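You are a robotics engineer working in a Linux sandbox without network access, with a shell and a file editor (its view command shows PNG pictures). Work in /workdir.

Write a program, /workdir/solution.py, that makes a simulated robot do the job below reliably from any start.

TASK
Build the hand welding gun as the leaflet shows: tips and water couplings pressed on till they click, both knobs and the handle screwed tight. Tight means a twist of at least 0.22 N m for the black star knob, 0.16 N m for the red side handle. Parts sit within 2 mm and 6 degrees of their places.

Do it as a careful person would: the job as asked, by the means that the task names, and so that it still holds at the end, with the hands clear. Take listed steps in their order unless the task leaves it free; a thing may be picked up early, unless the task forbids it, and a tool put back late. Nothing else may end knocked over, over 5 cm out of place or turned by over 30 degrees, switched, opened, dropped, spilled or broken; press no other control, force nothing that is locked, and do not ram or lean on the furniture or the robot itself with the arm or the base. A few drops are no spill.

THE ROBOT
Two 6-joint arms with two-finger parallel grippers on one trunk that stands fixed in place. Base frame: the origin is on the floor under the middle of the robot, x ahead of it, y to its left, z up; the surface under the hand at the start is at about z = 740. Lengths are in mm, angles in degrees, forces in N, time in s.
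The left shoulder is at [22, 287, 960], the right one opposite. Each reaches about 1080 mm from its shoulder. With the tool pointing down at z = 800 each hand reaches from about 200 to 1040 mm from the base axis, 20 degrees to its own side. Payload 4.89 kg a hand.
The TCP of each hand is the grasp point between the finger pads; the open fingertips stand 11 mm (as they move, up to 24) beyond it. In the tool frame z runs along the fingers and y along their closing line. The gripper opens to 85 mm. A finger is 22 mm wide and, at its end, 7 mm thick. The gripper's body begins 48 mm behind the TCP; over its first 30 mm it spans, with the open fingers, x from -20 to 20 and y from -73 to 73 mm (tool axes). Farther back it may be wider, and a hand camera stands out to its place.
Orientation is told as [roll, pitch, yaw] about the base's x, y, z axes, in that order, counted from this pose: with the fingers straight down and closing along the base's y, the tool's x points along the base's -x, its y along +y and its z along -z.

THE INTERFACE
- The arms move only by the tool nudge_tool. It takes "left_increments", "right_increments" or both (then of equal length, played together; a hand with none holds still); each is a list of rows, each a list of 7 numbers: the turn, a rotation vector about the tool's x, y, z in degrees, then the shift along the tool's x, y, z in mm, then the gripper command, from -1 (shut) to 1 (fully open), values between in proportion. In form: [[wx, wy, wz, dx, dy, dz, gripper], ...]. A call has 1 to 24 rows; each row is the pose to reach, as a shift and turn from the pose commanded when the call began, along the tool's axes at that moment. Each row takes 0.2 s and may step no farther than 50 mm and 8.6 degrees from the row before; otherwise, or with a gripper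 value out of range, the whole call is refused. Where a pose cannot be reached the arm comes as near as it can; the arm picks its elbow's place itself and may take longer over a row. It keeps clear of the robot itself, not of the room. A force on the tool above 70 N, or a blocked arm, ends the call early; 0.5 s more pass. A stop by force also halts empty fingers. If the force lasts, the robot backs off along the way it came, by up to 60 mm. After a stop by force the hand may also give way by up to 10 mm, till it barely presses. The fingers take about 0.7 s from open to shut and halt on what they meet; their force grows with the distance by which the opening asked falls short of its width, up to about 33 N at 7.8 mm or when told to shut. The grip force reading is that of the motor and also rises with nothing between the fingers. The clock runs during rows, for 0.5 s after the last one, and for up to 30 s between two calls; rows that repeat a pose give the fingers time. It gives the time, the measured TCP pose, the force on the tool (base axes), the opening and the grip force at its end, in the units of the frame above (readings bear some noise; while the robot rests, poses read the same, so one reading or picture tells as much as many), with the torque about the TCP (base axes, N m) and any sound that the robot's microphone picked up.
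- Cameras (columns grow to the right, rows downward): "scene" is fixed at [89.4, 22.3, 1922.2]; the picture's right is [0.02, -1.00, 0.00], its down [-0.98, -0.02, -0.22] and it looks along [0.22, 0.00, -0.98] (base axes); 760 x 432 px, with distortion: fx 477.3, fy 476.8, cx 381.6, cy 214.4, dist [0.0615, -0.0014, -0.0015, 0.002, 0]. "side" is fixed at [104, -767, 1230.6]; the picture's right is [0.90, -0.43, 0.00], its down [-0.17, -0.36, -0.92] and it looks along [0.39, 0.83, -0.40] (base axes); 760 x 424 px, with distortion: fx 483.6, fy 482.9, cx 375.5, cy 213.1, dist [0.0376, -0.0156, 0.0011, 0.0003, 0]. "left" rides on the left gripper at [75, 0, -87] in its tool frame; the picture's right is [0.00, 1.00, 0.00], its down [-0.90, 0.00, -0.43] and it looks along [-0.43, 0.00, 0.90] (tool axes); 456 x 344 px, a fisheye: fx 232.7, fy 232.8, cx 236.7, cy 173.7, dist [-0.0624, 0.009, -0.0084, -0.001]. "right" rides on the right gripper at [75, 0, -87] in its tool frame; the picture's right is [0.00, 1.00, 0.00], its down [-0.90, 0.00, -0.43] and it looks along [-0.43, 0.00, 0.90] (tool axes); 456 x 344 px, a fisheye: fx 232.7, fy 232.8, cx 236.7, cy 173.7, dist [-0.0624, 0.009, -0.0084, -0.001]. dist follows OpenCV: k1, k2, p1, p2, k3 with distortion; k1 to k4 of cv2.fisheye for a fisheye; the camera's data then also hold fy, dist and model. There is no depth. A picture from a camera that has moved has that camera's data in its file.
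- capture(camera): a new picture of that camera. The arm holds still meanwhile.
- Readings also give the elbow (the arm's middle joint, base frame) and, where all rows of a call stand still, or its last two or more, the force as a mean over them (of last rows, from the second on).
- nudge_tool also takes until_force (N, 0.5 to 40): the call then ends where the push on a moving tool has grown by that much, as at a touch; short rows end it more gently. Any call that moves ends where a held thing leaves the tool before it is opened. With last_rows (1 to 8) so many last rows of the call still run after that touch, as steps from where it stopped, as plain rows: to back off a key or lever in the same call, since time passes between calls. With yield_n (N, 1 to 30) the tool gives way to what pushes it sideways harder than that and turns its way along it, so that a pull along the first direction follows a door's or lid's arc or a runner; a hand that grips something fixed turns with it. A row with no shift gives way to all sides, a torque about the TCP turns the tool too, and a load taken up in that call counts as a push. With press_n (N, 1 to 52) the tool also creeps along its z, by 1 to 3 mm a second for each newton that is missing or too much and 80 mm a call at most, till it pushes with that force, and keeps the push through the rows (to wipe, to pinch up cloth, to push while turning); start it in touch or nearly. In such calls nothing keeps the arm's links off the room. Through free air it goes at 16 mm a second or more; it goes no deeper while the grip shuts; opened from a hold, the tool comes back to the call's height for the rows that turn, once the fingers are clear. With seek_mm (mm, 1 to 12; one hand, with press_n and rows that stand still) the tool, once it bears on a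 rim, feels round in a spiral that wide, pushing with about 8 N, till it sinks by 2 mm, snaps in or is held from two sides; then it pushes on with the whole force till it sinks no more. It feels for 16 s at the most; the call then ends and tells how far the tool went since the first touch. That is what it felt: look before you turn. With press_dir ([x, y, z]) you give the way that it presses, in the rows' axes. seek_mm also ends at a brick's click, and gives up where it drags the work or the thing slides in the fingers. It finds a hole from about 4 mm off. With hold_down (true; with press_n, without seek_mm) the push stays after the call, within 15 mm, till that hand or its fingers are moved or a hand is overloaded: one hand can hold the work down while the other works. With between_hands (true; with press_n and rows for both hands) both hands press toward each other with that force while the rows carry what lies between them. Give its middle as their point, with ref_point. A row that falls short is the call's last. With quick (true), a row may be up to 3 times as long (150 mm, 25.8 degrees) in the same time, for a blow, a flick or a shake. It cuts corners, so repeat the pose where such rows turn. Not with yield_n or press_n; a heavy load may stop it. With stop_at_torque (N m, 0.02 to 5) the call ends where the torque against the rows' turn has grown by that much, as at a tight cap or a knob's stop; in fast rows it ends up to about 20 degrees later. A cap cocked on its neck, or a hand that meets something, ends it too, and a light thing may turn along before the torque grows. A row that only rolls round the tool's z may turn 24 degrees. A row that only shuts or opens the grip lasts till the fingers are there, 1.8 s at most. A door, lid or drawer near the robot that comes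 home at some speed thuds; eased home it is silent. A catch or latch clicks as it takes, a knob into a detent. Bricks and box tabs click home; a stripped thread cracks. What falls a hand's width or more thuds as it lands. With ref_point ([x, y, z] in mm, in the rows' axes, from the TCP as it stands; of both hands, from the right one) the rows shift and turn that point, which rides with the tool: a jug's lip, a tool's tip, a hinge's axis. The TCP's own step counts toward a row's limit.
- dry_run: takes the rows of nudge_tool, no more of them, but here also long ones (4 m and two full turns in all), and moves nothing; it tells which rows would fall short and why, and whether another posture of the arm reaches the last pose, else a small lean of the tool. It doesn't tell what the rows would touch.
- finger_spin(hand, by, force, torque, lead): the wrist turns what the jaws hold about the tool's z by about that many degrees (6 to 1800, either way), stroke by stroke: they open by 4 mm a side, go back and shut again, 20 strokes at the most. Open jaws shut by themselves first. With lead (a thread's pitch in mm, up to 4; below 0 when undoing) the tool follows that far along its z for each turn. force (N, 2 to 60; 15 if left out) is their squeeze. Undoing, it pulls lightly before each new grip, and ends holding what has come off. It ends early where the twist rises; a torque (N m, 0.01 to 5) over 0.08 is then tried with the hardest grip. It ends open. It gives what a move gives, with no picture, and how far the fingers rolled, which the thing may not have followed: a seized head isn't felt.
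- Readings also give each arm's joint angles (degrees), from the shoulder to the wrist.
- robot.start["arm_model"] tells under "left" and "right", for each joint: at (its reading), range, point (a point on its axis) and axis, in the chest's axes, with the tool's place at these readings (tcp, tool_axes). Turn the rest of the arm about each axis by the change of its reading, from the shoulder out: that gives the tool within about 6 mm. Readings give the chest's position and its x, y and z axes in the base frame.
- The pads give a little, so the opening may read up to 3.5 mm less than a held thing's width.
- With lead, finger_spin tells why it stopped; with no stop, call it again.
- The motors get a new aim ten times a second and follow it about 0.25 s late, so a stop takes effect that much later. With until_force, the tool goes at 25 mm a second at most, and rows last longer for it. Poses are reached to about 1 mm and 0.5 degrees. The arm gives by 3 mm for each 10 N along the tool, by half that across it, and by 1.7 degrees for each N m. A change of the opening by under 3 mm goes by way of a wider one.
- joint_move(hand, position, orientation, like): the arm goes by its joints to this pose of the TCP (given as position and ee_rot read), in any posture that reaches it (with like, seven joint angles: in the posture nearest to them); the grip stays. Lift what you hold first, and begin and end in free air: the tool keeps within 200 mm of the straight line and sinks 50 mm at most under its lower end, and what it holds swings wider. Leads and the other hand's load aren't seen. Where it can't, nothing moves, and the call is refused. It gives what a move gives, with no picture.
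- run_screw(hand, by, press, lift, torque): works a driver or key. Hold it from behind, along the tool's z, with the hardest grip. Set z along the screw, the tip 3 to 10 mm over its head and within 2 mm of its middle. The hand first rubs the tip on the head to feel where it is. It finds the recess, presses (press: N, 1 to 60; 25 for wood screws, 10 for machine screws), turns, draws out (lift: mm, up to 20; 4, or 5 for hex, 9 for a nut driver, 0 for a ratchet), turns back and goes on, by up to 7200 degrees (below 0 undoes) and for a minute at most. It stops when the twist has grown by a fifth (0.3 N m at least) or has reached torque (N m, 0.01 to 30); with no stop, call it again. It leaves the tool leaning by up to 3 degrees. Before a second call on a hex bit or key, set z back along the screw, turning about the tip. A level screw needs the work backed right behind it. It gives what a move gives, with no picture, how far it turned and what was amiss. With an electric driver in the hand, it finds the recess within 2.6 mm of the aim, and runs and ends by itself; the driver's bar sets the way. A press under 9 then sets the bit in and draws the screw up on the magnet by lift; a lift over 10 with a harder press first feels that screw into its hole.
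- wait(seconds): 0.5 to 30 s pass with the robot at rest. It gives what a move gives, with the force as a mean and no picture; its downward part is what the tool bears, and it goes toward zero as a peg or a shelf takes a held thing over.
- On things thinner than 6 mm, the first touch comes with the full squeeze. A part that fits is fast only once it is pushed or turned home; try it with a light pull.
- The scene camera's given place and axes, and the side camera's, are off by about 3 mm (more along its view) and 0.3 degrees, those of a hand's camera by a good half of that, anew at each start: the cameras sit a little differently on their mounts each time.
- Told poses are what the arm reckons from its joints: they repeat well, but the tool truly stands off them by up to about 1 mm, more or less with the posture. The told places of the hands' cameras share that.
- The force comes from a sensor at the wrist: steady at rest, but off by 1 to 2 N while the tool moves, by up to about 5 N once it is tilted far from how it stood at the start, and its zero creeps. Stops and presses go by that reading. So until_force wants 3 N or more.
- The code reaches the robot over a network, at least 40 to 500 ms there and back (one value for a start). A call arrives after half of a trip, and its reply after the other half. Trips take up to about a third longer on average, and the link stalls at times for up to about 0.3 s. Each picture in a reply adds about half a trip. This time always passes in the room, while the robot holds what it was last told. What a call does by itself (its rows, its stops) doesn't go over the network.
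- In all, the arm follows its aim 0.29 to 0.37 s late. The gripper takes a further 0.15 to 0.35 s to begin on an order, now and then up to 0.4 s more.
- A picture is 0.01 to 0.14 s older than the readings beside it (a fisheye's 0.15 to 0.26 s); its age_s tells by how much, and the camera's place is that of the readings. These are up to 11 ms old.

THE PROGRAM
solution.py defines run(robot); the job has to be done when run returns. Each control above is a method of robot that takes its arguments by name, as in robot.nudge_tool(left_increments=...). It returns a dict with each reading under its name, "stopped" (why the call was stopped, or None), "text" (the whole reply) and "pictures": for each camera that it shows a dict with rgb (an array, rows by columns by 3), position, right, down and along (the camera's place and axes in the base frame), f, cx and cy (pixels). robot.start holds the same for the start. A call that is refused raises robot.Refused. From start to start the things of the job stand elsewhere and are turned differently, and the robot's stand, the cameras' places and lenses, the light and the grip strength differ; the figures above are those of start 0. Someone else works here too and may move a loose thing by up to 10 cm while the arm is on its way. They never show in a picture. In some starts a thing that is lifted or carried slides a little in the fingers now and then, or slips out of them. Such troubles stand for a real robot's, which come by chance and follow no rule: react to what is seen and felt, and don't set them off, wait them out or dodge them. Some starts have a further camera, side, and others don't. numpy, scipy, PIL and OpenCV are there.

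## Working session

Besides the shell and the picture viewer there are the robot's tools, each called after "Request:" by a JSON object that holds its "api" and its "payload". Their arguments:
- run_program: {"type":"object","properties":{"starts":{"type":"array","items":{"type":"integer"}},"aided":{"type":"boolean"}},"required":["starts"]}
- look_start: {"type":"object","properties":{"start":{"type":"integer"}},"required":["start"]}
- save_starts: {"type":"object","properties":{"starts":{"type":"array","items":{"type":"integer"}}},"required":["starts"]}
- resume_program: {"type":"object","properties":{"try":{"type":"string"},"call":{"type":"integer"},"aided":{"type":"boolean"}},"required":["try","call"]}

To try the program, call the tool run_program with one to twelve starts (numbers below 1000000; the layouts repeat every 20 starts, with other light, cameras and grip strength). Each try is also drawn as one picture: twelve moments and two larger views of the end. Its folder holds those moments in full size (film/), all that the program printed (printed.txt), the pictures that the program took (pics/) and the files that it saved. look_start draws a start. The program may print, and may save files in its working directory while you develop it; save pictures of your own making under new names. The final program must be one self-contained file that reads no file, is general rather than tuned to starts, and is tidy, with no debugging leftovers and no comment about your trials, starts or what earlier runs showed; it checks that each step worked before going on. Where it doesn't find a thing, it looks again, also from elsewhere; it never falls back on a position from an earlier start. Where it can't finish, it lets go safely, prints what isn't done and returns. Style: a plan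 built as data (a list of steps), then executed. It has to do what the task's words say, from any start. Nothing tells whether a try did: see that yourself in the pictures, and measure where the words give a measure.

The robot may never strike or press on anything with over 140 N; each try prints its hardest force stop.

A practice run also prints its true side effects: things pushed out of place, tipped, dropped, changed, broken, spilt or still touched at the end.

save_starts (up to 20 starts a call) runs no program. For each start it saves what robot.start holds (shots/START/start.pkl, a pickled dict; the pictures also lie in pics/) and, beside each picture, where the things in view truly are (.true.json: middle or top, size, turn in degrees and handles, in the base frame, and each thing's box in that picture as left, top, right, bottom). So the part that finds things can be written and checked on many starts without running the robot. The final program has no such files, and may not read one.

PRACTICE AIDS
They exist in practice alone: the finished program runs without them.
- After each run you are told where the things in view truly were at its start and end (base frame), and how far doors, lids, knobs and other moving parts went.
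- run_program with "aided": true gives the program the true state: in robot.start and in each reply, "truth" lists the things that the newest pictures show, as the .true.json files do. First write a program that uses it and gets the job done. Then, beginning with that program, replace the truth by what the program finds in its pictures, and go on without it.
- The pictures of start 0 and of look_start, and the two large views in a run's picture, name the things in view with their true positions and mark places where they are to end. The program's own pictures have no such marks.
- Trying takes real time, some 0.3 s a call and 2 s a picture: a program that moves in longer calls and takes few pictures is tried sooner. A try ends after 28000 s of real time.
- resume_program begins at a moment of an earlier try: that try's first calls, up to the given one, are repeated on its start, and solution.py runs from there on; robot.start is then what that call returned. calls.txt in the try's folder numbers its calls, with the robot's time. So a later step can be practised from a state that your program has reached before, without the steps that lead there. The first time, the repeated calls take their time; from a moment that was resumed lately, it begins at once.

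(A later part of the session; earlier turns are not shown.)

```bash
cd /workdir; cat src/a_head.py src/b_shape.py src/c_models.py src/cc_kinds.py
```

```text
import contextlib
import functools
import itertools
import re
from collections import namedtuple

import cv2
import numpy as np
from scipy import ndimage
from scipy.spatial.transform import Rotation

TABLE = 740.0                       # height of the bench top
UP = np.array([0.0, 0.0, 1.0])


# ------------------------------------------------------------------ poses

def turn(vector):
    """Rotation matrix of a rotation vector in degrees."""
    return Rotation.from_rotvec(np.asarray(vector, float), degrees=True).as_matrix()


def turn_of(matrix):
    return Rotation.from_matrix(matrix[:3, :3]).as_rotvec(degrees=True)


def pose(position=(0, 0, 0), rotation=None):
    out = np.eye(4)
    out[:3, 3] = position
    if rotation is not None:
        out[:3, :3] = rotation
    return out


def flat(x, y, z, yaw=0.0):
    return pose((x, y, z), turn((0, 0, yaw)))


def step(six):
    """Pose of a shift (mm) and a rotation vector (degrees)."""
    return pose(six[:3], turn(six[3:]))


def inverse(frame):
    return pose(-frame[:3, :3].T @ frame[:3, 3], frame[:3, :3].T)


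def apply(frame, points):
    return np.asarray(points, float) @ frame[:3, :3].T + frame[:3, 3]


def shifted(frame, by):
    return pose(frame[:3, 3] + by, frame[:3, :3])


def bearing(vector):
    return float(np.degrees(np.arctan2(vector[1], vector[0])))


def yaw_of(frame):
    return bearing(frame[:3, 0])


def unit(vector):
    return vector / np.maximum(np.linalg.norm(vector, axis=-1, keepdims=True), 1e-9)


def wrap(angle):
    return (angle + 180.0) % 360.0 - 180.0


# ------------------------------------------------------------------ solid models

def rectangle(x0, x1, y0, y1):
    return [(x0, y0), (x1, y0), (x1, y1), (x0, y1)]


def arc(x, y, radius, start=0.0, end=360.0, count=12):
    angles = np.radians(np.linspace(start, end, count, endpoint=end - start != 360))
    return [(x + radius * np.cos(a), y + radius * np.sin(a)) for a in angles]


def across(axis):
    """Two unit vectors square to an axis and to each other."""
    first = unit(np.cross(axis, (0, 1, 0) if abs(axis[1]) < 0.9 else (1, 0, 0)))
    return first, np.cross(axis, first)


def circle(centre, radius, axis, count):
    """Points on a circle, and its direction at each."""
    u, v = across(np.asarray(axis, float))
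    angles = np.arange(count)[:, None] * 2 * np.pi / count
    return centre + radius * (np.cos(angles) * u + np.sin(angles) * v), np.cos(angles) * v - np.sin(angles) * u


Solid = namedtuple("Solid", "normals offsets corners colour")
Relief = namedtuple("Relief", "origin heights colours")


class Shape:
    """A rigid thing: the edges a camera sees, and convex solids that hide and collide."""

    def __init__(self, colour):
        self.colour = colour        # of the solids added next
        self.points, self.tangents = np.zeros((0, 3)), np.zeros((0, 3))
        self.rods, self.domes = [], []      # their outline depends on the viewpoint
        self.solids, self.holes = [], []

    def _add(self, points, tangents):
        self.points = np.vstack([self.points, points])
        self.tangents = np.vstack([self.tangents, tangents])

    def line(self, corners, z, spacing=3.0, frame=np.eye(4)):
        for a, b in zip(corners, corners[1:]):
            a, b = apply(frame, [(*a, z), (*b, z)])
            count = max(1, round(np.linalg.norm(b - a) / spacing))
            along = (np.arange(count)[:, None] + 0.5) / count
            self._add(a + along * (b - a), np.tile(unit(b - a), (count, 1)))

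    def ring(self, centre, radius, axis=UP, count=24):
        self._add(*circle(centre, radius, axis, count))

    def solid(self, outline, z0, z1, frame=np.eye(4)):
        """A prism on a convex, anticlockwise outline."""
        outline = np.array(outline, float)
        sides = np.roll(outline, -1, 0) - outline
        normals = unit(np.c_[sides[:, 1], -sides[:, 0], np.zeros(len(sides))])
        offsets = np.r_[(normals[:, :2] * outline).sum(1), z1, -z0]
        normals = np.vstack([normals, UP, -UP]) @ frame[:3, :3].T
        corners = apply(frame, [(x, y, z) for x, y in outline for z in (z0, z1)])
        self.solids.append(Solid(normals, offsets + normals @ frame[:3, 3], corners, self.colour))

    def block(self, x0, x1, y0, y1, z0, z1, rounded=1.0, spacing=3.0):
        self.solid(rectangle(x0, x1, y0, y1), z0, z1)
        for y in (y0, y1):
            self.line([(x0 + rounded, y), (x1 - rounded, y)], z1, spacing)
        for x in (x0, x1):
            self.line([(x, y0 + rounded), (x, y1 - rounded)], z1, spacing)

    def rod(self, start, end, radius, rims="", samples=4, taper=0.0):
        """A cylinder, or a cone that narrows by taper; rims names the ends that show a circle."""
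        start, end = np.array(start, float), np.array(end, float)
        axis = unit(end - start)
        self.solid(arc(0, 0, radius - taper / 2), 0, np.linalg.norm(end - start),
                   pose(start, np.array([*across(axis), axis]).T))
        if samples:
            self.rods.append((start, end, radius, taper, samples))
        if "s" in rims:
            self.ring(start, radius, axis)
        if "e" in rims:
            self.ring(end, radius - taper, axis)

    def post(self, x, y, radius, z0, z1, rims="", samples=4, taper=0.0):
        self.rod((x, y, z0), (x, y, z1), radius, rims, samples, taper)

    def dome(self, radius, z0, z1):
        self.domes.append((z0 * UP, np.array([radius, radius, z1 - z0])))
        self.post(0, 0, 0.72 * radius, z0, z0 + 0.69 * (z1 - z0), samples=0)
        self.post(0, 0, 0.3 * radius, z0, z1, samples=0)

    def hole(self, x, y, radius, z0, z1):
        self.holes.append(((x, y, z1), radius))
        for z in (z0, z1):
            self.ring((x, y, z), radius, count=16)

    def edges(self, eye):
        """Edge points and their directions, as seen from eye."""
        points, tangents = [self.points], [self.tangents]
        for centre, radii in self.domes:
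            rim, along = circle(0, 1, unit((eye - centre) / radii), 32)
            points.append((centre + rim * radii)[rim[:, 2] > 0])
            tangents.append(unit(along * radii)[rim[:, 2] > 0])
        for start, end, radius, taper, samples in self.rods:
            axis = unit(end - start)
            out = eye - start - axis * ((eye - start) @ axis)
            near = min(1.0, radius / max(np.linalg.norm(out), 1e-6))
            for side in (1, -1):
                rim = near * unit(out) + side * np.sqrt(1 - near ** 2) * np.cross(axis, unit(out))
                first, run = start + radius * rim, end - start - taper * rim
                points.append(first + (np.arange(samples)[:, None] + 0.5) / samples * run)
                tangents.append(np.tile(unit(run), (samples, 1)))
        return np.vstack(points), np.vstack(tangents)

    def hides(self, points, eye, margin=-0.6):
        """Which points lie behind a solid, each solid grown by margin."""
        hidden = np.zeros(len(points), bool)
        for solid in self.solids:
            rate = (eye - points) @ solid.normals.T
            rate[np.abs(rate) < 1e-9] = 1e-9
            t = (solid.offsets + margin - points @ solid.normals.T) / rate
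            hidden |= np.where(rate < 0, t, 0).max(1) < np.where(rate > 0, t, 1).min(1).clip(max=1)
        return hidden

    def distance(self, points):
        """About how far each point lies outside the shape."""
        return np.min([(points @ solid.normals.T - solid.offsets).max(1) for solid in self.solids], 0)

    def corners(self):
        return np.vstack([solid.corners for solid in self.solids])

    def relief(self, frame, cell=1.0, border=0):
        """The shape seen from straight above, on a grid: heights (-inf beside it) and colours."""
        corners = apply(frame, self.corners())[:, :2] / cell
        origin = np.floor(corners.min(0)).astype(int) - border
        size = np.ceil(corners.max(0)).astype(int) + border + 1 - origin
        heights, colours = np.full(size, -np.inf), np.full(size, "", object)
        for solid in self.solids:
            normals = solid.normals @ frame[:3, :3].T
            corners = apply(frame, solid.corners)[:, :2] / cell - origin
            (x0, y0), (x1, y1) = corners.min(0).astype(int), corners.max(0).astype(int) + 1
            places = cell * (np.stack(np.mgrid[x0:x1, y0:y1], -1) + origin)
            room = solid.offsets + normals @ frame[:3, 3] - places @ normals[:, :2].T
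            slope = np.where(np.abs(normals[:, 2]) < 1e-6, 1e-6, normals[:, 2])
            top, bottom = (room / slope)[..., slope > 0].min(-1), (room / slope)[..., slope < 0].max(-1)
            seen = (top >= bottom) & (top > heights[x0:x1, y0:y1])
            heights[x0:x1, y0:y1][seen] = top[seen]
            colours[x0:x1, y0:y1][seen] = solid.colour
        return Relief(origin, heights, colours)


# ------------------------------------------------------------------ the jig and the parts
# The gun's frame has its origin on the bench under the pivot pin, x toward the tips and
# y toward the long arm's side. Each part's frame has its origin on its underside.

PIVOT, STUD_PLAIN, STUD_THREADED = (0, 0), (-35, -110), (15, -110)
STUD_BUS, STUD_ARM = (41, -57), (41, 0)
POST, ARM_EYE = (-83, -130), (-83, 0)
SOCKET_BLUE, SOCKET_RED, STUD_HANDLE = (-157, -107), (-157, -67), (-157, -12)
STUB_X, SHOULDER = 119.0, 17.5      # the stubs that take the tips; how far from its arm's middle a tip stops
GROOVES, TIP_IN_TRAY = (-22, 22), 16.0      # where the axes of the tips lie in their tray
DECK = 36.0                         # height of the gun's base plate


def jig_shape():
    s = Shape("navy")
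    s.solid(rectangle(-196, 108, -143, 31), 0, 14)
    s.colour = "steel"
    s.block(-192, 70.8, -141.8, 21.1, 25, DECK - 0.3, rounded=14, spacing=5)
    s.post(*STUD_HANDLE, 3.6, 82, 93, samples=3)
    s.post(*POST, 9.75, DECK + 3, 57.8, "e")
    s.hole(*POST, 4.6, 50, 57.8)
    s.post(*PIVOT, 5.8, DECK, 48, samples=3)
    s.post(*PIVOT, 3.85, 54, 102.5, samples=10)
    s.post(*STUD_PLAIN, 3.85, 41, 86, samples=10)
    s.post(*STUD_PLAIN, 2.5, 86, 92, samples=0)
    s.post(*STUD_THREADED, 3.85, 41, 102.5, samples=10)
    s.post(*STUD_BUS, 3.85, 57, 75)
    s.post(*STUD_BUS, 2.5, 75, 80, samples=0)
    s.colour = "cream"
    s.block(78.8, 91, -125, 15, 13, 40, rounded=3, spacing=5)
    s.block(-71.2, -54.8, -8.2, 8.2, DECK, 41, rounded=2)
    s.colour = "copper"
    s.block(-124, 35.5, -119.8, -100.2, DECK, 40, rounded=2, spacing=5)
    s.block(-124, 27, -67.1, -46.9, DECK, 41, rounded=2, spacing=5)
    s.block(26.8, 68.7, -68.1, -45.9, DECK, 57, rounded=2)
    s.colour = "teal"
    s.solid(rectangle(-190, -124, -123, 13), DECK, 82)
    for socket, colour in ((SOCKET_BLUE, "blue"), (SOCKET_RED, "red")):
        s.colour = colour
        s.post(*socket, 13.85, 82, 82.7, "e", samples=0)
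        s.colour = "brass"
        s.post(*socket, 8.8, 82, 92.6, "e", samples=0)
        s.hole(*socket, 5.4, 85, 92.6)
    return s


def backdrop_shape():
    """The back of the bench and the wall, in the gun's frame: no place for a hand."""
    s = Shape("any")
    s.solid(rectangle(380, 700, 285, 480), 0, 260)
    s.solid(rectangle(-700, 700, 425, 480), 0, 900)
    return s


def leaflet_shape():
    """The leaning front of a folded card; x runs from its lower edge to the back."""
    s = Shape("any")
    s.solid([(0, 0), (153, 0), (153, 265)], -213, 213, step((0, 0, 0, 90, 0, 0)))
    s.line(rectangle(0, 306, -213, 213) + [(0, -213)], 0, 10, step((0, 0, 0, 0, -60, 0)))
    return s


def rack_shape():
    s = Shape("cream")
    s.block(-87.5, 87.5, -20, 20, 0, 27, rounded=4)
    for x in (-66, -22, 22, 66):
        s.hole(x, 0, 5, 10, 27)
    return s


def tray_shape():
    s = Shape("cream")
    s.block(-18, 18, -45, 45, 0, 6.5, rounded=3)
    for y in GROOVES:
        s.colour = "cream"
        s.solid(rectangle(-17, 17, y - 11, y + 11), 0, 11.4)
        s.colour = "copper"
        s.solid(rectangle(-10, 10, y - 7, y + 7), 0, 11.5)
    return s


def bush_shape():
    s = Shape("brass")
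    s.post(0, 0, 14.9, 0, 5.3, "se", samples=0)
    s.post(0, 0, 8.85, 5.3, 21, "se")
    s.hole(0, 0, 7, 0, 21)
    return s


def add_stub(s, x, side):
    s.rod((x, side * 8.7, 8), (x, side * SHOULDER, 8), 6.9, samples=3)
    s.rod((x, side * SHOULDER, 8), (x, side * 27, 8), 5.3, samples=3)


def long_arm_shape():
    s = Shape("copper")
    for k in (1, -1):
        s.line([(-93, k * 8.7), (-21.8, k * 8.7), (-5, k * 14.8)], 16)
        s.line([(5, k * 14.8), (21.8, k * 8.7), (128, k * 8.7)], 16)
    for x in (-93.8, 129.3):
        s.line([(x, -7.5), (x, 7.5)], 16)
    s.solid(rectangle(-93.8, 129.3, -8.7, 8.7), 0, 16)
    s.solid([(-22, -8.7), (0, -15.5), (22, -8.7), (22, 8.7), (0, 15.5), (-22, 8.7)], 0, 16)
    s.hole(*PIVOT, 9.8, 0, 16)
    s.hole(*ARM_EYE, 4.75, 0, 16)
    add_stub(s, STUB_X, -1)
    s.colour = "steel"
    s.post(*STUD_ARM, 3.8, 16, 34)
    s.post(*STUD_ARM, 2.5, 34, 40, samples=0)
    return s


def short_arm_shape():
    s = Shape("copper")
    s.block(-65.8, 115.1, -8.7, 8.7, 0, 15.8, rounded=2)
    for x in (0, -50):
        s.hole(x, 0, 4.75, 0, 16)
    add_stub(s, STUB_X - STUD_THREADED[0], 1)
    return s


def cylinder_shape():
    s = Shape("steel")
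    s.post(65, 0, 10.2, 12, 22, "e", samples=0)
    lug = [(-47, 10.6), *arc(-65, 0, 10.6, 90, 270, 9), (-47, -10.6)]
    s.line(lug, 22)
    s.solid(lug, 12, 22)
    for x in (-65, 65):
        s.hole(x, 0, 4.4, 12, 22)
    s.rod((-33, 0, 17), (21, 0, 17), 15.2, samples=12)
    s.rod((36, 0, 17), (55, 0, 17), 3.6)
    for x in (-40, 28):
        s.colour = "navy"
        s.solid(rectangle(x - 7, x + 7, -17, 17), 0, 34)
        s.colour = "brass"
        s.post(x, 0, 4, 34, 39.3, "e", samples=0)
    return s


def pin_shape():
    s = Shape("steel")
    s.post(0, 0, 2.5, 0, 3, samples=0)
    s.post(0, 0, 3.85, 3, 22.5)
    s.post(0, 0, 8.8, 22.5, 36, "se")
    return s


def shunt_shape():
    s = Shape("copper")
    for y in (-28.5, 28.5):
        s.block(-11.6, 15.9, y - 9.8, y + 9.8, 0, 14, rounded=1.5)
        s.hole(0, y, 4.7, 0, 14)
    for radius in (24, 32.1):
        s.line(arc(16, 0, radius, -80, 80, 25), 14)
    for a in range(-90, 90, 30):
        s.solid(arc(16, 0, 32.1, a, a + 30, 3) + arc(16, 0, 24, a + 30, a, 2), 0, 14)
    return s


def tube_shape(radius, height, colour):
    s = Shape(colour)
    s.post(0, 0, radius, 0, height, "se")
    s.hole(0, 0, 4.3, 0, height)
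    return s


def plate_shape():
    s = Shape("yellow")
    rim = [*arc(0, 55, 15, 90, 162, 5), *arc(-35, -55, 15, 162, 270, 7), *arc(15, -55, 15, 270, 334, 5),
           *arc(41, -2, 15, 334, 360, 3), *arc(41, 55, 15, 0, 90, 6)]
    s.solid(rim, 0, 4.5)
    s.line(rim + rim[:1], 4.3, 4)
    for x, y in (PIVOT, STUD_PLAIN, STUD_THREADED):
        s.hole(x, y + 55, 4.4, 0, 4.3)
    s.solid([(-10, 4), (28, 4), *arc(9, 17.5, 19, 0, 180, 7)], -6, 6, step((0, 0, 0, 90, 0, 0)))
    return s


def knob_shape():
    s = Shape("black")
    s.post(0, 0, 8.4, 0, 8, "s", samples=3)
    s.post(0, 0, 13.3, 8, 22, samples=0)
    s.hole(0, 0, 4.6, 0, 22)
    for a in range(0, 360, 60):
        x, y = 12.4 * np.cos(np.radians(a)), 12.4 * np.sin(np.radians(a))
        s.post(x, y, 5.45, 9.5, 20.3, samples=3)
        for z in (9.5, 20.3):
            s.line(arc(x, y, 5.45, a - 70, a + 70, 6), z)
    return s


def tip_shape():
    """Axis z, from the mouth to the nose."""
    s = Shape("copper")
    s.post(0, 0, 7.9, 0, 17.7, "s", samples=8)
    s.ring((0, 0, 0), 6.2)
    s.dome(7.9, 17.7, 22.9)
    return s


def coupling_shape(colour):
    s = Shape(colour)
    s.post(0, 0, 9.35, 11, 28, "se", samples=6)
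    s.colour = "brass"
    s.post(0, 0, 4.85, 0, 11)
    s.post(0, 0, 4, 28, 41)
    s.ring((0, 0, 41), 3.5, count=16)
    return s


def handle_shape():
    s = Shape("red")
    s.post(0, 0, 18.8, 0, 6, "se", samples=0)
    s.post(0, 0, 14.3, 6, 82.2, "e", samples=14)
    s.post(0, 0, 11.4, 82.2, 85.3, "e", samples=0)
    return s


def reach_of_fingers(opening):
    """How far the fingertips stand beyond the TCP."""
    return np.sqrt(57.5 ** 2 - (opening / 2 - 5.7) ** 2) - 33.2


def gripper_boxes(opening):
    """The hand as boxes (x0, x1, y0, y1, z0, z1) in the tool's frame; fingers first, camera last."""
    tip, inner = reach_of_fingers(opening), opening / 2
    finger = [(11, inner, inner + 7.5, tip - 20, tip),
              (11, inner, inner + 13, tip - 38, tip - 20),
              (14, inner + 2, inner + 31, tip - 58, tip - 38),
              (20, min(inner + 2, 12), max(inner + 31, 62), -80, tip - 48)]
    boxes = [(-x, x, *sorted((k * y0, k * y1)), z0, z1) for x, y0, y1, z0, z1 in finger for k in (1, -1)]
    return boxes + [(-30, 30, -40, 40, -90, -62), (-42, 42, -42, 42, -200, -80), (40, 95, -20, 20, -115, -70)]


# ------------------------------------------------------------------ kinds of things

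# A grip closes on a point along the part's y, turned if need be; depths tell how far the fingertips pass that point.
Grip = namedtuple("Grip", "point width depths turned", defaults=((0, 0, 0),))


class Kind:
    """A sort of thing: its shape, the ways it can rest on the bench and where it can be gripped."""

    def __init__(self, name, shape, period=360, tilts=(0,), landings=(0,), grips=(), ends=()):
        self.name, self.shape, self.grips = name, shape, [Grip(*grip) for grip in grips]
        self.period = period        # turn about its z after which it looks the same; 0 if round
        corners = shape.corners()
        length = corners[:, 2].max()
        self.compact = period < 360 and not ends
        if self.compact:
            ends = [((0, 0, length / 2), length, (5, 2), (90, 0, 0))]
        self.ends = [Grip(*grip) for grip in ends]      # for getting it out of a tight place; they lift only a compact part
        self.middle = (corners.min(0) + corners.max(0)) / 2
        self.radius = np.linalg.norm((corners - self.middle)[:, :2], axis=1).max()
        self.skin = np.vstack([corners, shape.points])
        self.tilts = np.array(tilts)
        self.rests = [self.tilted(tilt) for tilt in tilts]
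        self.landings = [self.tilted(tilt) for tilt in landings]        # how it may be let go, the best first

    def tilted(self, tilt):
        frame = step((0, 0, 0, 0, tilt, 0)) @ flat(0, 0, 0, self.period / 2 if tilt % 180 else 0)
        return shifted(frame, (0, 0, -apply(frame, self.skin)[:, 2].min()))

    def rest_of(self, frame):
        """The number of the rest that a pose is nearest to."""
        return int(np.abs(self.tilts - np.degrees(np.arccos(np.clip(frame[2, 2], -1, 1)))).argmin())

    def period_at(self, frame):
        """The turn about the vertical that leaves it looking the same when it lies like this."""
        return self.period if abs(frame[2, 2]) > 0.95 else 360

    def poses_at(self, spot, attitude, yaws=range(0, 360, 15)):
        """The poses in which it stands on a spot of the bench, tilted like attitude."""
        lowest = apply(attitude, self.skin)[:, 2].min()
        frame = shifted(attitude, -np.r_[apply(attitude, self.middle)[:2], lowest])
        frames = [frame] if abs(frame[2, 2]) > 0.99 or self.period == 360 else [frame, frame @ flat(0, 0, 0, 180)]
        return [flat(*spot[:2], TABLE, yaw) @ frame for yaw in yaws for frame in frames]

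    def settled(self, frame):
        """The pose that it comes to rest in when it is let go."""
        rest = self.rests[self.rest_of(frame)]
        axis = 0 if abs(rest[2, 2]) > 0.95 else 2
        return self.poses_at(apply(frame, self.middle), rest, [bearing(frame[:3, axis]) - bearing(rest[:3, axis])])[0]

    def alike(self, frame):
        """The poses that cannot be told from this one."""
        period = self.period or (15 if abs(frame[2, 2]) > 0.95 else 180)
        return [frame @ flat(0, 0, 0, yaw) for yaw in range(0, 360, period)]


JIG = Kind("jig", jig_shape())
BACKDROP = Kind("backdrop", backdrop_shape())
LEAFLET = Kind("leaflet", leaflet_shape())
RACK = Kind("rack", rack_shape(), 180)
TRAY = Kind("tray", tray_shape(), 180)
BUSH = Kind("flanged bush", bush_shape(), 0, [0, 111, 180], [0, 21, 36, 111, 135],
            [((0, 0, 14), 17.7, (6, 4)), ((0, 0, 3), 29.8, (7, 4))])
LONG_ARM = Kind("long arm", long_arm_shape(), grips=[((x, 0, 10), 17.7, (7, 4)) for x in (34, 42)],
                ends=[((x, 0, 10), 17.7, (6, 3)) for x in (-50, 90, -85)])
SHORT_ARM = Kind("short arm", short_arm_shape(), grips=[((x, 0, 10), 17.7, (7, 4)) for x in (25, 15, 35)],
                 ends=[((x, 0, 10), 17.7, (6, 3)) for x in (-25, 75, -58)])
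CYLINDER = Kind("air cylinder", cylinder_shape(), grips=[((x, 0, 17), 30.5, (9, 5)) for x in (-6, -13, 1)],
                ends=[((x, 0, 17), 21, (6, 3)) for x in (-65, 65)])
PIN = Kind("clevis pin", pin_shape(), 0, [0, 90, 180], [90, 105, 120],
           [((0, 0, 30), 17.8, (5, 3.5)), ((0, 0, 12), 7.7, (6, 3.5))])
SHUNT = Kind("shunt", shunt_shape(), grips=[((4, 0, 9), 76.8, (6, 4)), ((4, 28.5, 9), 19.6, (6, 4)),
                                            ((4, -28.5, 9), 19.6, (6, 4))])
COLLAR = Kind("steel collar", tube_shape(9.9, 11.8, "steel"), 0, [0, 90], [0, 15, 30, 90],
              [((0, 0, z), 19.6, (4.5, 3)) for z in (7.5, 9)])
SPACER = Kind("nylon spacer", tube_shape(10.9, 26, "cream"), 0, [0, 90], [0, 15, 90], [((0, 0, 16), 21.8, (7, 4))])
PLATE = Kind("side plate", plate_shape(), grips=[((9, 0, 22), 12, (12, 6))])
KNOB = Kind("star knob", knob_shape(), 60, [0, 50, 90, 180], [0, 15, 50, 90, 105],
            [((0, 0, 14), 32.2, (7, 4)), ((0, 0, 14), 35.6, (7, 4), (0, 0, 30))])
TIP = Kind("tip", tip_shape(), 0, [90, 0, 180], [90, 75], [((0, 0, 12), 15.8, (5, 3))])
HANDLE = Kind("side handle", handle_shape(), 0, [0, 93.4], [0, 93.4], [((0, 0, 68), 28.6, (12, 6))],
              [((0, 0, z), 28.6, (8, 4)) for z in (22, 45, 82)])
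RED_COUPLING, BLUE_COUPLING = (
    Kind(colour + " coupling", coupling_shape(colour), 0, [0, 90], [0, 90], [((0, 0, 21), 18.7, (6, 4))])
    for colour in ("red", "blue"))


class Thing:
    def __init__(self, kind, frame):
        self.kind, self.frame = kind, frame
        self.merit = 0.0            # how well the pictures bore it out when it was found

    @property
    def middle(self):
        return apply(self.frame, self.kind.middle)

    def is_mounted(self):
        return bool(self.kind.grips) and self.middle[2] > TABLE + 45

    def covers(self, point):
        """Whether the thing stands on the bench under a point."""
        return self.kind.shape.distance(apply(inverse(self.frame), [(*point[:2], TABLE + 1)]))[0] < 0
```

```bash
cd /workdir/dev; cp worlds.pkl worlds_old.pkl; (time python3 t25.py) > t25.out 2>&1 &
cd /workdir; cat src/d_vision.py src/dd_ground.py src/e_detect.py
```

```text
# ------------------------------------------------------------------ pictures

class View:
    """One picture of a hand's fisheye camera, with the place it was taken from."""

    def __init__(self, picture, side, tool, opening, mount):
        self.rgb = np.asarray(picture["rgb"], np.float32)
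        self.focal = np.array([picture["f"], picture["fy"]])
        self.centre = np.array([picture["cx"], picture["cy"]])
        self.lens = np.r_[np.asarray(picture["dist"], float)[::-1], 1.0]
        axes = np.array([picture["right"], picture["down"], picture["along"]], float).T
        self.told = pose(picture["position"], Rotation.from_matrix(axes).as_matrix())
        self.side, self.tool, self.opening = side, tool, opening
        self.remount(mount)

    def remount(self, mount):
        self.frame = self.told @ mount
        self.eye = self.frame[:3, 3]
        height, width = self.rgb.shape[:2]
        clear = np.zeros((height, width), np.uint8)
        cv2.circle(clear, (width // 2, height // 2), int(0.485 * width), 1, -1)
        clear[:4] = clear[-4:] = 0
        for x0, x1, y0, y1, z0, z1 in gripper_boxes(self.opening)[:-2]:
            corners = np.array(list(itertools.product((x0 - 1, x1 + 1), (y0 - 1, y1 + 1), (z0, z1 + 1))))
            outline = cv2.convexHull(self.project(apply(self.tool, corners)).astype(np.int32))
            cv2.fillConvexPoly(clear, outline, 0)
        self.clear = clear

    def pixels(self, local):
        """Pixels of points given in the camera's axes."""
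        off_axis = np.hypot(local[..., 0], local[..., 1]) + 1e-9
        angle = np.minimum(np.arctan2(off_axis, local[..., 2]), 1.5)
        scale = angle * np.polyval(self.lens, angle ** 2) / off_axis
        return local[..., :2] * scale[..., None] * self.focal + self.centre

    def project(self, points):
        return self.pixels(apply(inverse(self.frame), points))

    def shows(self, pixels):
        return sample(self.clear, pixels, cv2.INTER_NEAREST) > 0

    def edge_offsets(self, pixels, normals, reach):
        """How far along each normal the likeliest edge lies, and how distinct it is (0 to 1)."""
        along = np.arange(-reach - 1.5, reach + 1.51, 0.5)
        lines = pixels[:, None] + along[None, :, None] * normals[:, None]
        sideways = (normals[:, ::-1] * (-1, 1))[:, None]
        profile = sum(sample(self.rgb, lines + k * sideways, cv2.INTER_CUBIC) for k in (-1, 0, 1)) / 3
        slope = np.linalg.norm(profile[:, 3:] - profile[:, :-3], axis=2) / 1.5
        along = (along[3:] + along[:-3]) / 2
        before, here, after = slope[:, :-2], slope[:, 1:-1], slope[:, 2:]
        merit = np.where((here >= after) & (here > before),
                         here ** 0.7 * np.exp(-(along[1:-1] / reach) ** 2), 0)
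        best = np.arange(len(pixels)), merit.argmax(1)
        a, b, c = before[best], here[best], after[best]
        found = merit[best] > 0
        offsets = along[1:-1][best[1]] + 0.25 * (a - c) / np.minimum(a - 2 * b + c, -1e-6)
        return np.where(found, offsets, 0), found * b ** 2 / (b ** 2 + 12.0 ** 2)


def sample(image, pixels, how=cv2.INTER_LINEAR):
    grid = np.asarray(pixels, np.float32)
    if grid.ndim == 2:
        return cv2.remap(image, grid[None], None, how)[0]
    return cv2.remap(image, grid, None, how)


def visible_edges(shape, view, local, blockers):
    """The edge points that a view shows of a shape at pose local (in the camera's axes)."""
    eye = inverse(local)[:3, 3]
    points, tangents = shape.edges(eye)
    pixels = view.pixels(apply(local, points))
    keep = view.shows(pixels) & (np.abs((unit(eye - points) * tangents).sum(1)) < 0.95)
    keep[keep] = ~shape.hides(points[keep], eye)
    for other, place in blockers:
        into = inverse(place) @ view.frame
        keep[keep] = ~other.hides(apply(into @ local, points[keep]), into[:3, 3], 0.5)
    points, tangents, pixels = points[keep], tangents[keep], pixels[keep]
    direction = unit(view.pixels(apply(local, points + 0.1 * tangents)) - pixels)
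    return points, pixels, direction[:, ::-1] * (1, -1)


def adjust(shape, views, local_pose, sigma, widest, blockers=()):
    """Finds the numbers for which local_pose(view, numbers) lays the shape on the pictures' edges.

    sigma tells how far each number may be from zero, widest how many pixels away an edge may be.
    Also gives the share of the edges that are borne out by the pictures.
    """
    sigma = np.asarray(sigma, float)
    free = np.flatnonzero(sigma)
    numbers, support = np.zeros(len(sigma)), 0.0
    stiffness = (0.6 / sigma[free]) ** 2
    for reach in np.geomspace(widest, 1.5, int(2.6 * np.log(widest)) + 1):
        slopes, misses, weights = [], [], []
        for view in views:
            points, pixels, normals = visible_edges(shape, view, local_pose(view, numbers), blockers)
            if len(points) == 0:
                continue
            offsets, distinct = view.edge_offsets(pixels, normals, reach)
            moved = [view.pixels(apply(local_pose(view, numbers + 0.01 * np.eye(len(sigma))[k]), points))
                     for k in free]
            slopes.append(((np.array(moved) - pixels) * normals).sum(2).T / 0.01)
            misses.append(offsets)
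            weights.append(distinct)
        if sum(map(len, misses)) < 12:
            return numbers, 0.0
        slopes, misses, weights = np.vstack(slopes), np.concatenate(misses), np.concatenate(weights)
        change = np.zeros(len(free))
        for softness in (1.0, 0.6, 0.4, 0.3, 0.25, 0.25):
            weight = weights / (1 + ((misses - slopes @ change) / (softness * reach)) ** 2)
            change = np.linalg.solve(slopes.T @ (slopes * weight[:, None]) + np.diag(stiffness),
                                     slopes.T @ (weight * misses) - stiffness * numbers[free])
        numbers[free] += change
        support = float(np.mean(weights * np.exp(-(misses - slopes @ change) ** 2)))
    return numbers, support


def fit(shape, guess, views, sigma, widest, about, blockers=()):
    """The pose near guess that suits the pictures best, and its support; sigma is in about's axes."""
    relative = inverse(about) @ guess
    numbers, support = adjust(shape, views, lambda view, n: inverse(view.frame) @ about @ step(n) @ relative,
                              sigma, widest, blockers)
    return about @ step(numbers) @ relative, support


# ------------------------------------------------------------------ obstacles

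class Ground:
    """The height of whatever stands on the bench, on a millimetre grid."""

    ORIGIN, SIZE = np.array([-100, -1100]), np.array([1700, 2400])

    def __init__(self, things):
        self.grown = {0: np.full(self.SIZE, TABLE, np.float32)}
        for thing in things:
            self.add(thing)

    def _under(self, thing):
        origin, heights, _ = thing.kind.shape.relief(thing.frame)
        x, y = np.clip(origin - self.ORIGIN, 0, self.SIZE - heights.shape)
        return self.grown[0][x:x + heights.shape[0], y:y + heights.shape[1]], heights

    def add(self, thing):
        window, heights = self._under(thing)
        np.maximum(window, heights, out=window, casting="unsafe")

    def overlap(self, thing):
        """The share of a thing's place that something else takes up."""
        window, heights = self._under(thing)
        return np.mean(window[heights > 0] > TABLE)

    def headroom(self, points, margin):
        """How far some points could sink before one meets an obstacle, widened by margin."""
        if margin not in self.grown:
            disc = cv2.getStructuringElement(cv2.MORPH_ELLIPSE, (2 * margin + 1,) * 2)
            self.grown[margin] = cv2.dilate(self.grown[0], disc)
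        x, y = np.clip(points[:, :2] + 0.5 - self.ORIGIN, 0, self.SIZE - 1).astype(int).T
        return float((points[:, 2] - self.grown[margin][x, y]).min())


# ------------------------------------------------------------------ finding things by colour and outline

# Each material from shade to glare, in multiples of the bench's colour.
BENCH_SHADES = [(0.55, 0.55, 0.55), (1.25, 1.25, 1.26)]
MATERIALS = {
    "black": [(0.12, 0.115, 0.12), (0.9, 0.84, 0.9)],
    "steel": [(0.8, 0.76, 0.79), (3.0, 2.83, 3.0)],
    "cream": [(1.1, 1.0, 0.94), (3.0, 2.76, 2.7)],
    "copper": [(0.6, 0.33, 0.22), (1.7, 1.08, 0.83), (3.6, 2.7, 2.2)],
    "brass": [(0.5, 0.38, 0.15), (1.55, 1.25, 0.72), (3.0, 2.6, 1.7)],
    "yellow": [(1.2, 0.9, 0.3), (2.1, 1.66, 0.68), (3.0, 2.4, 1.1)],
    "red": [(0.7, 0.13, 0.12), (1.45, 0.5, 0.45), (1.9, 1.0, 1.0)],
    "blue": [(0.2, 0.35, 0.8), (0.65, 0.83, 1.4), (1.1, 1.25, 1.8)],
    "navy": [(0.35, 0.42, 0.55), (0.95, 1.0, 1.17)],
    "teal": [(0.45, 0.53, 0.57), (1.1, 1.15, 1.23)],
}
CHANNEL = {name: k for k, name in enumerate(["any", *MATERIALS])}      # "any" is all but the bench
CELL, STOREY = 2.0, 4.0             # grid of the search, across and upward
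HALF_SHEET = 200                    # pixels for 45 degrees in a view turned to look straight down

# A pose worth a closer look: how far off it may be, the least score that it gets for its colours, and a weight.
Guess = namedtuple("Guess", "frame slack score trust", defaults=(0.0, 1.0))


def bench_colour(views):
    """The colour that the bench has in one camera's pictures."""
    return np.median([np.median(v.rgb[40:190, 130:330].reshape(-1, 3), 0) for v in views], 0)


def materials_of(rgb, bench):
    """For each pixel and material, how much better that material suits it than the bench does."""
    def tone(colours):
        logs = np.log(colours + 0.08 * bench) - np.log(bench)
        return np.c_[logs.mean(1), logs[:, 0] - logs[:, 1], logs[:, 2] - logs[:, 1]].astype(np.float32)

    pixels, likeness = tone(rgb), []
    for shades in [BENCH_SHADES, *MATERIALS.values()]:
        shades = np.exp(ndimage.zoom(np.log(shades), (12 / len(shades), 1), order=1))
        tones = tone(np.minimum(shades * bench, 255.0))
        spread = 0.022 + 0.2 * np.linalg.norm(tones[:, 1:], axis=1)
        weights = np.c_[np.full(len(tones), 0.12), spread, spread].astype(np.float32) ** -2
        gaps = weights @ pixels.T ** 2 - 2 * (weights * tones) @ pixels.T + (weights * tones ** 2).sum(1)[:, None]
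        likeness.append((1 + gaps.min(0) / 6) ** -4)
    likeness = np.array(likeness).T
    rivals = likeness[:, :1] + 0.03
    shares = likeness / (likeness + rivals)
    shares[:, 0] = 1 - likeness[:, 0] / (rivals[:, 0] + likeness[:, 1:].max(1) / 2)
    return shares


class Evidence:
    """The materials that some views show above a stretch of the bench, known things left out."""

    def __init__(self, views, bench, low, high, known=()):
        self.origin = np.floor(np.array(low) / CELL).astype(int)
        self.size = np.ceil(np.array(high) / CELL).astype(int) - self.origin
        self.views, self.storeys = views, {}
        self.sheets = [self._sheet(view, bench[view.side], known) for view in views]

    @staticmethod
    def _sheet(view, bench, known):
        """The view as seen straight down: weighted material shares, and last the weight (0 to 255)."""
        slopes = np.stack(np.mgrid[-HALF_SHEET:HALF_SHEET, -HALF_SHEET:HALF_SHEET], -1) / HALF_SHEET
        rays = unit(np.dstack([slopes, -np.ones(slopes.shape[:2])]))
        pixels = view.project(view.eye + rays)
        weight = view.shows(pixels) * np.round(255 * np.clip((-rays[..., 2] - 0.69) / 0.31, 0, 1) ** 2)
        for thing in known:
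            for solid in thing.kind.shape.solids:
                corners = apply(thing.frame, solid.corners) - view.eye
                corners = HALF_SHEET * (1 + corners[:, 1::-1] / np.maximum(-corners[:, 2:], 10))
                outline = cv2.convexHull(np.round(corners).astype(np.int32))
                cv2.polylines(cv2.fillConvexPoly(weight, outline, 0), [outline], True, 0, 3)
        seen = weight > 0
        sheet = np.zeros((*weight.shape, len(CHANNEL) + 1), np.uint8)
        sheet[seen, :-1] = materials_of(sample(view.rgb, pixels)[seen], bench) * weight[seen, None] + 0.5
        sheet[..., -1] = weight
        return sheet

    def storey(self, level):
        """Material shares (0 to 255) on the grid at one height; middling where nothing is seen."""
        if level not in self.storeys:
            total = np.zeros((*self.size, len(CHANNEL) + 1), np.float32) + 0.004
            total[..., -1] = 0.01
            for view, sheet in zip(self.views, self.sheets):
                reach = (view.eye[2] - TABLE - level * STOREY) / CELL
                foot = view.eye[:2] / CELL - self.origin
                low, high = np.clip([foot - reach, foot + reach], 0, self.size).astype(int)
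                if np.all(high > low):
                    x, y = HALF_SHEET * (1 + (low - foot) / reach)
                    mapping = np.array([[HALF_SHEET / reach, 0, y], [0, HALF_SHEET / reach, x]])
                    total[low[0]:high[0], low[1]:high[1]] += np.float32(100 / reach ** 2) * cv2.warpAffine(
                        sheet, mapping, tuple(map(int, high - low))[::-1], flags=cv2.INTER_LINEAR | cv2.WARP_INVERSE_MAP)
            self.storeys[level] = (255 * total[..., :-1] / total[..., -1:]).astype(np.uint8)
        return self.storeys[level]

    def share(self, cells, height, colour):
        """Share of a material at grid cells, 0 to 1."""
        x, y = np.clip(cells[..., 0], 0, self.size[0] - 1), np.clip(cells[..., 1], 0, self.size[1] - 1)
        return self.storey(round(height / STOREY))[x, y, CHANNEL[colour]] / np.float32(255)

    def score(self, kind, frame):
        """How well the colours suit a resting thing at one pose."""
        rest = kind.rest_of(frame)
        places, heights, colours, inside = stencil(kind, rest)
        cells = np.round(apply(frame @ inverse(kind.rests[rest]), np.c_[places, heights])[:, :2] / CELL).astype(int)
        shares = np.array([self.share(*point) for point in zip(cells - self.origin, heights, colours)])
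        return np.where(inside, shares, 1 - shares).mean()

    def search(self, kind, rest, count):
        """The likeliest few poses of a kind of thing lying in one of its rests."""
        places, heights, colours, inside = stencil(kind, rest)
        period = kind.period_at(kind.rests[rest])
        yaws = np.arange(-period / 2, period / 2, np.clip(250 / kind.radius, 2, 15)) if period else np.zeros(1)
        if kind is LEAFLET:
            yaws = yaws[np.abs(yaws) < 40]
        offsets = np.round(np.einsum("aij,pj->pai", turn(yaws[:, None] * UP)[:, :2, :2], places - places[0]) / CELL)
        offsets, coarse = offsets.astype(np.int16), 1 + (kind.radius > 150)
        first = self.storey(round(heights[0] / STOREY))[::coarse, ::coarse, CHANNEL[colours[0]]]
        cells = coarse * np.argwhere(first > 115).astype(np.int16)
        turns = np.tile(np.arange(len(yaws), dtype=np.int16), len(cells))
        cells, scores = np.repeat(cells, len(yaws), 0), np.zeros(len(turns), np.float32)
        for k in range(len(places)):
            share = self.share(cells + offsets[k, turns], heights[k], colours[k])
            scores += (share if inside[k] else 1 - share) / len(places)
            if k % 6 == 5 and len(scores) > 4000:
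                best = np.argpartition(-scores, len(scores) // 2)[:len(scores) // 2]
                cells, turns, scores = cells[best], turns[best], scores[best]
        found = []
        while len(found) < count and np.any(scores > 0.58):
            k = scores.argmax()
            frame = flat(*(cells[k] + self.origin) * CELL, TABLE, yaws[turns[k]]) @ flat(*-places[0], 0)
            found.append(frame @ kind.rests[rest])
            alike = (period < 360) | (np.abs(wrap(yaws[turns] - yaws[turns[k]])) < (100 if kind.radius > 30 else 25))
            scores[alike & (np.linalg.norm(cells - cells[k], axis=1) * CELL < min(6 + kind.radius / 2, 35))] = 0
        return found


@functools.cache
def stencil(kind, rest):
    """Test points of a resting thing: place, height, material, and whether it should be there."""
    frame = kind.rests[rest]
    origin, heights, colours = kind.shape.relief(frame, border=6)
    gap, nearest = ndimage.distance_transform_edt(colours == "", return_indices=True)
    holes = [apply(frame, centre)[:2] - origin for centre, _ in kind.shape.holes] if abs(frame[2, 2]) > 0.99 else []
    grid = np.stack(np.indices(heights.shape), -1)
    whole = heights < 90
    for centre, (_, radius) in zip(holes, kind.shape.holes):
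        whole &= np.linalg.norm(grid - centre, axis=2) > radius + 0.5

    def scatter(mask, count):
        cells = np.argwhere(mask)
        chosen = [cells[ndimage.distance_transform_edt(mask)[mask].argmax()]]
        distance = np.full(len(cells), np.inf)
        while len(chosen) < min(count, len(cells)):
            distance = np.minimum(distance, np.linalg.norm(cells - chosen[-1], axis=1))
            chosen.append(cells[distance.argmax()])
        return chosen

    areas = {c: ndimage.binary_erosion(whole & (colours == c), iterations=2 if kind.radius > 30 else 1)
             for c in dict.fromkeys(solid.colour for solid in kind.shape.solids)}
    areas = sorted((area for area in areas.values() if area.sum() > 12), key=lambda area: -area.sum())
    total = sum(area.sum() ** 0.5 for area in areas)
    points = [(k / 48 * total / area.sum() ** 0.5, cell, True) for area in areas
              for k, cell in enumerate(scatter(area, round(48 * area.sum() ** 0.5 / total)))]
    rim = (gap > 3) & (gap <= 4.5) & whole[tuple(nearest)]
    points += [((k + 1) / 32, cell, False) for k, cell in enumerate(scatter(rim, 32))]
    points += [(0.3, np.round(centre).astype(int), False) for centre in holes for _ in range(8 // len(holes))]
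    _, cells, inside = zip(*sorted(points, key=lambda point: point[0]))
    source = tuple(nearest[(slice(None), *np.transpose(cells))])
    return np.array(cells) + origin, heights[source], colours[source], inside


def best_views(views, point, count):
    """The views that show a point largest and most squarely."""
    def worth(view):
        away = view.eye - point
        return view.shows(view.project([point]))[0] * unit(away)[2] ** 2 / np.linalg.norm(away)

    return sorted((view for view in views if worth(view) > 0), key=worth)[-count:]


def refit(thing, views, others, slack=4.0):
    """A resting thing's pose as the views show it, and its support; slack is how far off it may be."""
    kind, middle = thing.kind, thing.middle
    blockers = [(other.kind.shape, other.frame) for other in others
                if np.linalg.norm(other.middle - middle) < other.kind.radius + kind.radius + 60]
    turning = slack * 100 / max(kind.radius, 30) if kind.period_at(thing.frame) else 0
    scale = max((view.focal[0] / np.linalg.norm(view.eye - middle) for view in views), default=1)
    widest = np.clip(1.5 * slack * scale, 3, 12)
    return fit(kind.shape, thing.frame, views, (slack, slack, 0, 0, 0, turning), widest, pose(middle), blockers)


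def tips_in(tray, evidence):
    """The ways in which a tray may hold tips, scored by whether copper shows there."""
    frame, support = refit(tray, best_views(evidence.views, tray.middle, 4), (), 3)
    for y, yaw in itertools.product(GROOVES if support > 0.3 else (), (0, 180)):
        groove = frame @ flat(0, y, TIP_IN_TRAY, yaw)
        cells = np.round(apply(groove, [(x, 0, 0) for x in (-4, 0, 4)])[:, :2] / CELL).astype(int) - evidence.origin
        copper, cream = (evidence.share(cells, TIP_IN_TRAY + 4, colour).mean() for colour in ("copper", "cream"))
        yield Guess(groove @ step((-TIP.middle[2], 0, 0, 0, 90, 0)), 0.2, 0.3 + 0.5 * copper / max(copper, cream, 0.01))


def right_way_round(tip, view):
    """How likely a tip's ends are as supposed, from 0 to 1: its mouth is a dark hole and its nose is not."""
    eye = apply(inverse(tip.frame), view.eye) - TIP.middle
    if np.linalg.norm(eye) > 230 or abs(unit(eye)[2]) < 0.3:
        return 1.0
    along = np.sign(eye[2]) * np.arange(TIP.middle[2], -4.5, -0.5)[:, None, None] * UP
    points = TIP.middle + along + np.array([[-2], [0], [2]]) * unit(np.cross(eye, UP))
    brightness = sample(view.rgb, view.project(apply(tip.frame, points))).mean((1, 2)) + 1
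    nose = 2 * brightness[:13].min() / np.median(brightness[18:])
    return min(nose if eye[2] > 0 else 1 / nose, 1.0)


def sightings(evidence, kind, count, known, expected):
    """Candidates for a kind of thing, rated by both colour and outline."""
    trays = [thing for thing in known if thing.kind is TRAY]
    slacks = (15,) if kind.radius > 150 else (4, 1.2) if kind is TIP else (4,)
    guesses = [Guess(frame, slack) for rest in range(len(kind.rests))
               for frame in evidence.search(kind, rest, count + 5) for slack in slacks]
    if kind in (LONG_ARM, SHORT_ARM):
        guesses += [Guess(guess.frame @ pose((x, 0, 0)), 4) for guess in guesses[:3] for x in (-20, -10, 10, 20)]
    guesses += [Guess(thing.frame, 2, 0.7, 1.2) for thing in expected]
    guesses = [guess for guess in guesses if not any(tray.covers(apply(guess.frame, kind.middle)) for tray in trays)]
    if kind is TIP:
        guesses += [guess for tray in trays for guess in tips_in(tray, evidence)]
    for guess in guesses:
        thing = Thing(kind, guess.frame)
        views = best_views(evidence.views, thing.middle, 4)
        thing.frame, support = refit(thing, views, known, guess.slack)
        score = max(guess.score, evidence.score(kind, thing.frame) if guess.slack > 1 else 0)
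        likely = min((right_way_round(thing, view) for view in views if kind is TIP), default=1)
        thing.merit = guess.trust * (score - 0.45) * support * likely * (0.85 if kind.rest_of(thing.frame) else 1)
        yield thing


def find(views, bench, low, high, wanted, known, expected=(), least=0.06):
    """The things of a list of kinds that the views show between two corners, beside the known ones."""
    wanted, found = list(wanted), []
    for smallest in (150, 30, 0):
        kinds = [kind for kind in dict.fromkeys(wanted) if kind.radius >= smallest]
        if not kinds:
            continue
        solid = [thing for thing in known + found if thing.kind is not TRAY]
        evidence, ground = Evidence(views, bench, low, high, solid), Ground(solid)
        candidates = [thing for kind in kinds
                      for thing in sightings(evidence, kind, wanted.count(kind), known + found, expected)]
        for thing in sorted(candidates, key=lambda thing: -thing.merit):
            if thing.merit > least and thing.kind in wanted and ground.overlap(thing) < 0.35:
                wanted.remove(thing.kind)
                found.append(thing)
                ground.add(thing)
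        wanted = [kind for kind in wanted if kind.radius < smallest]
    return found
```

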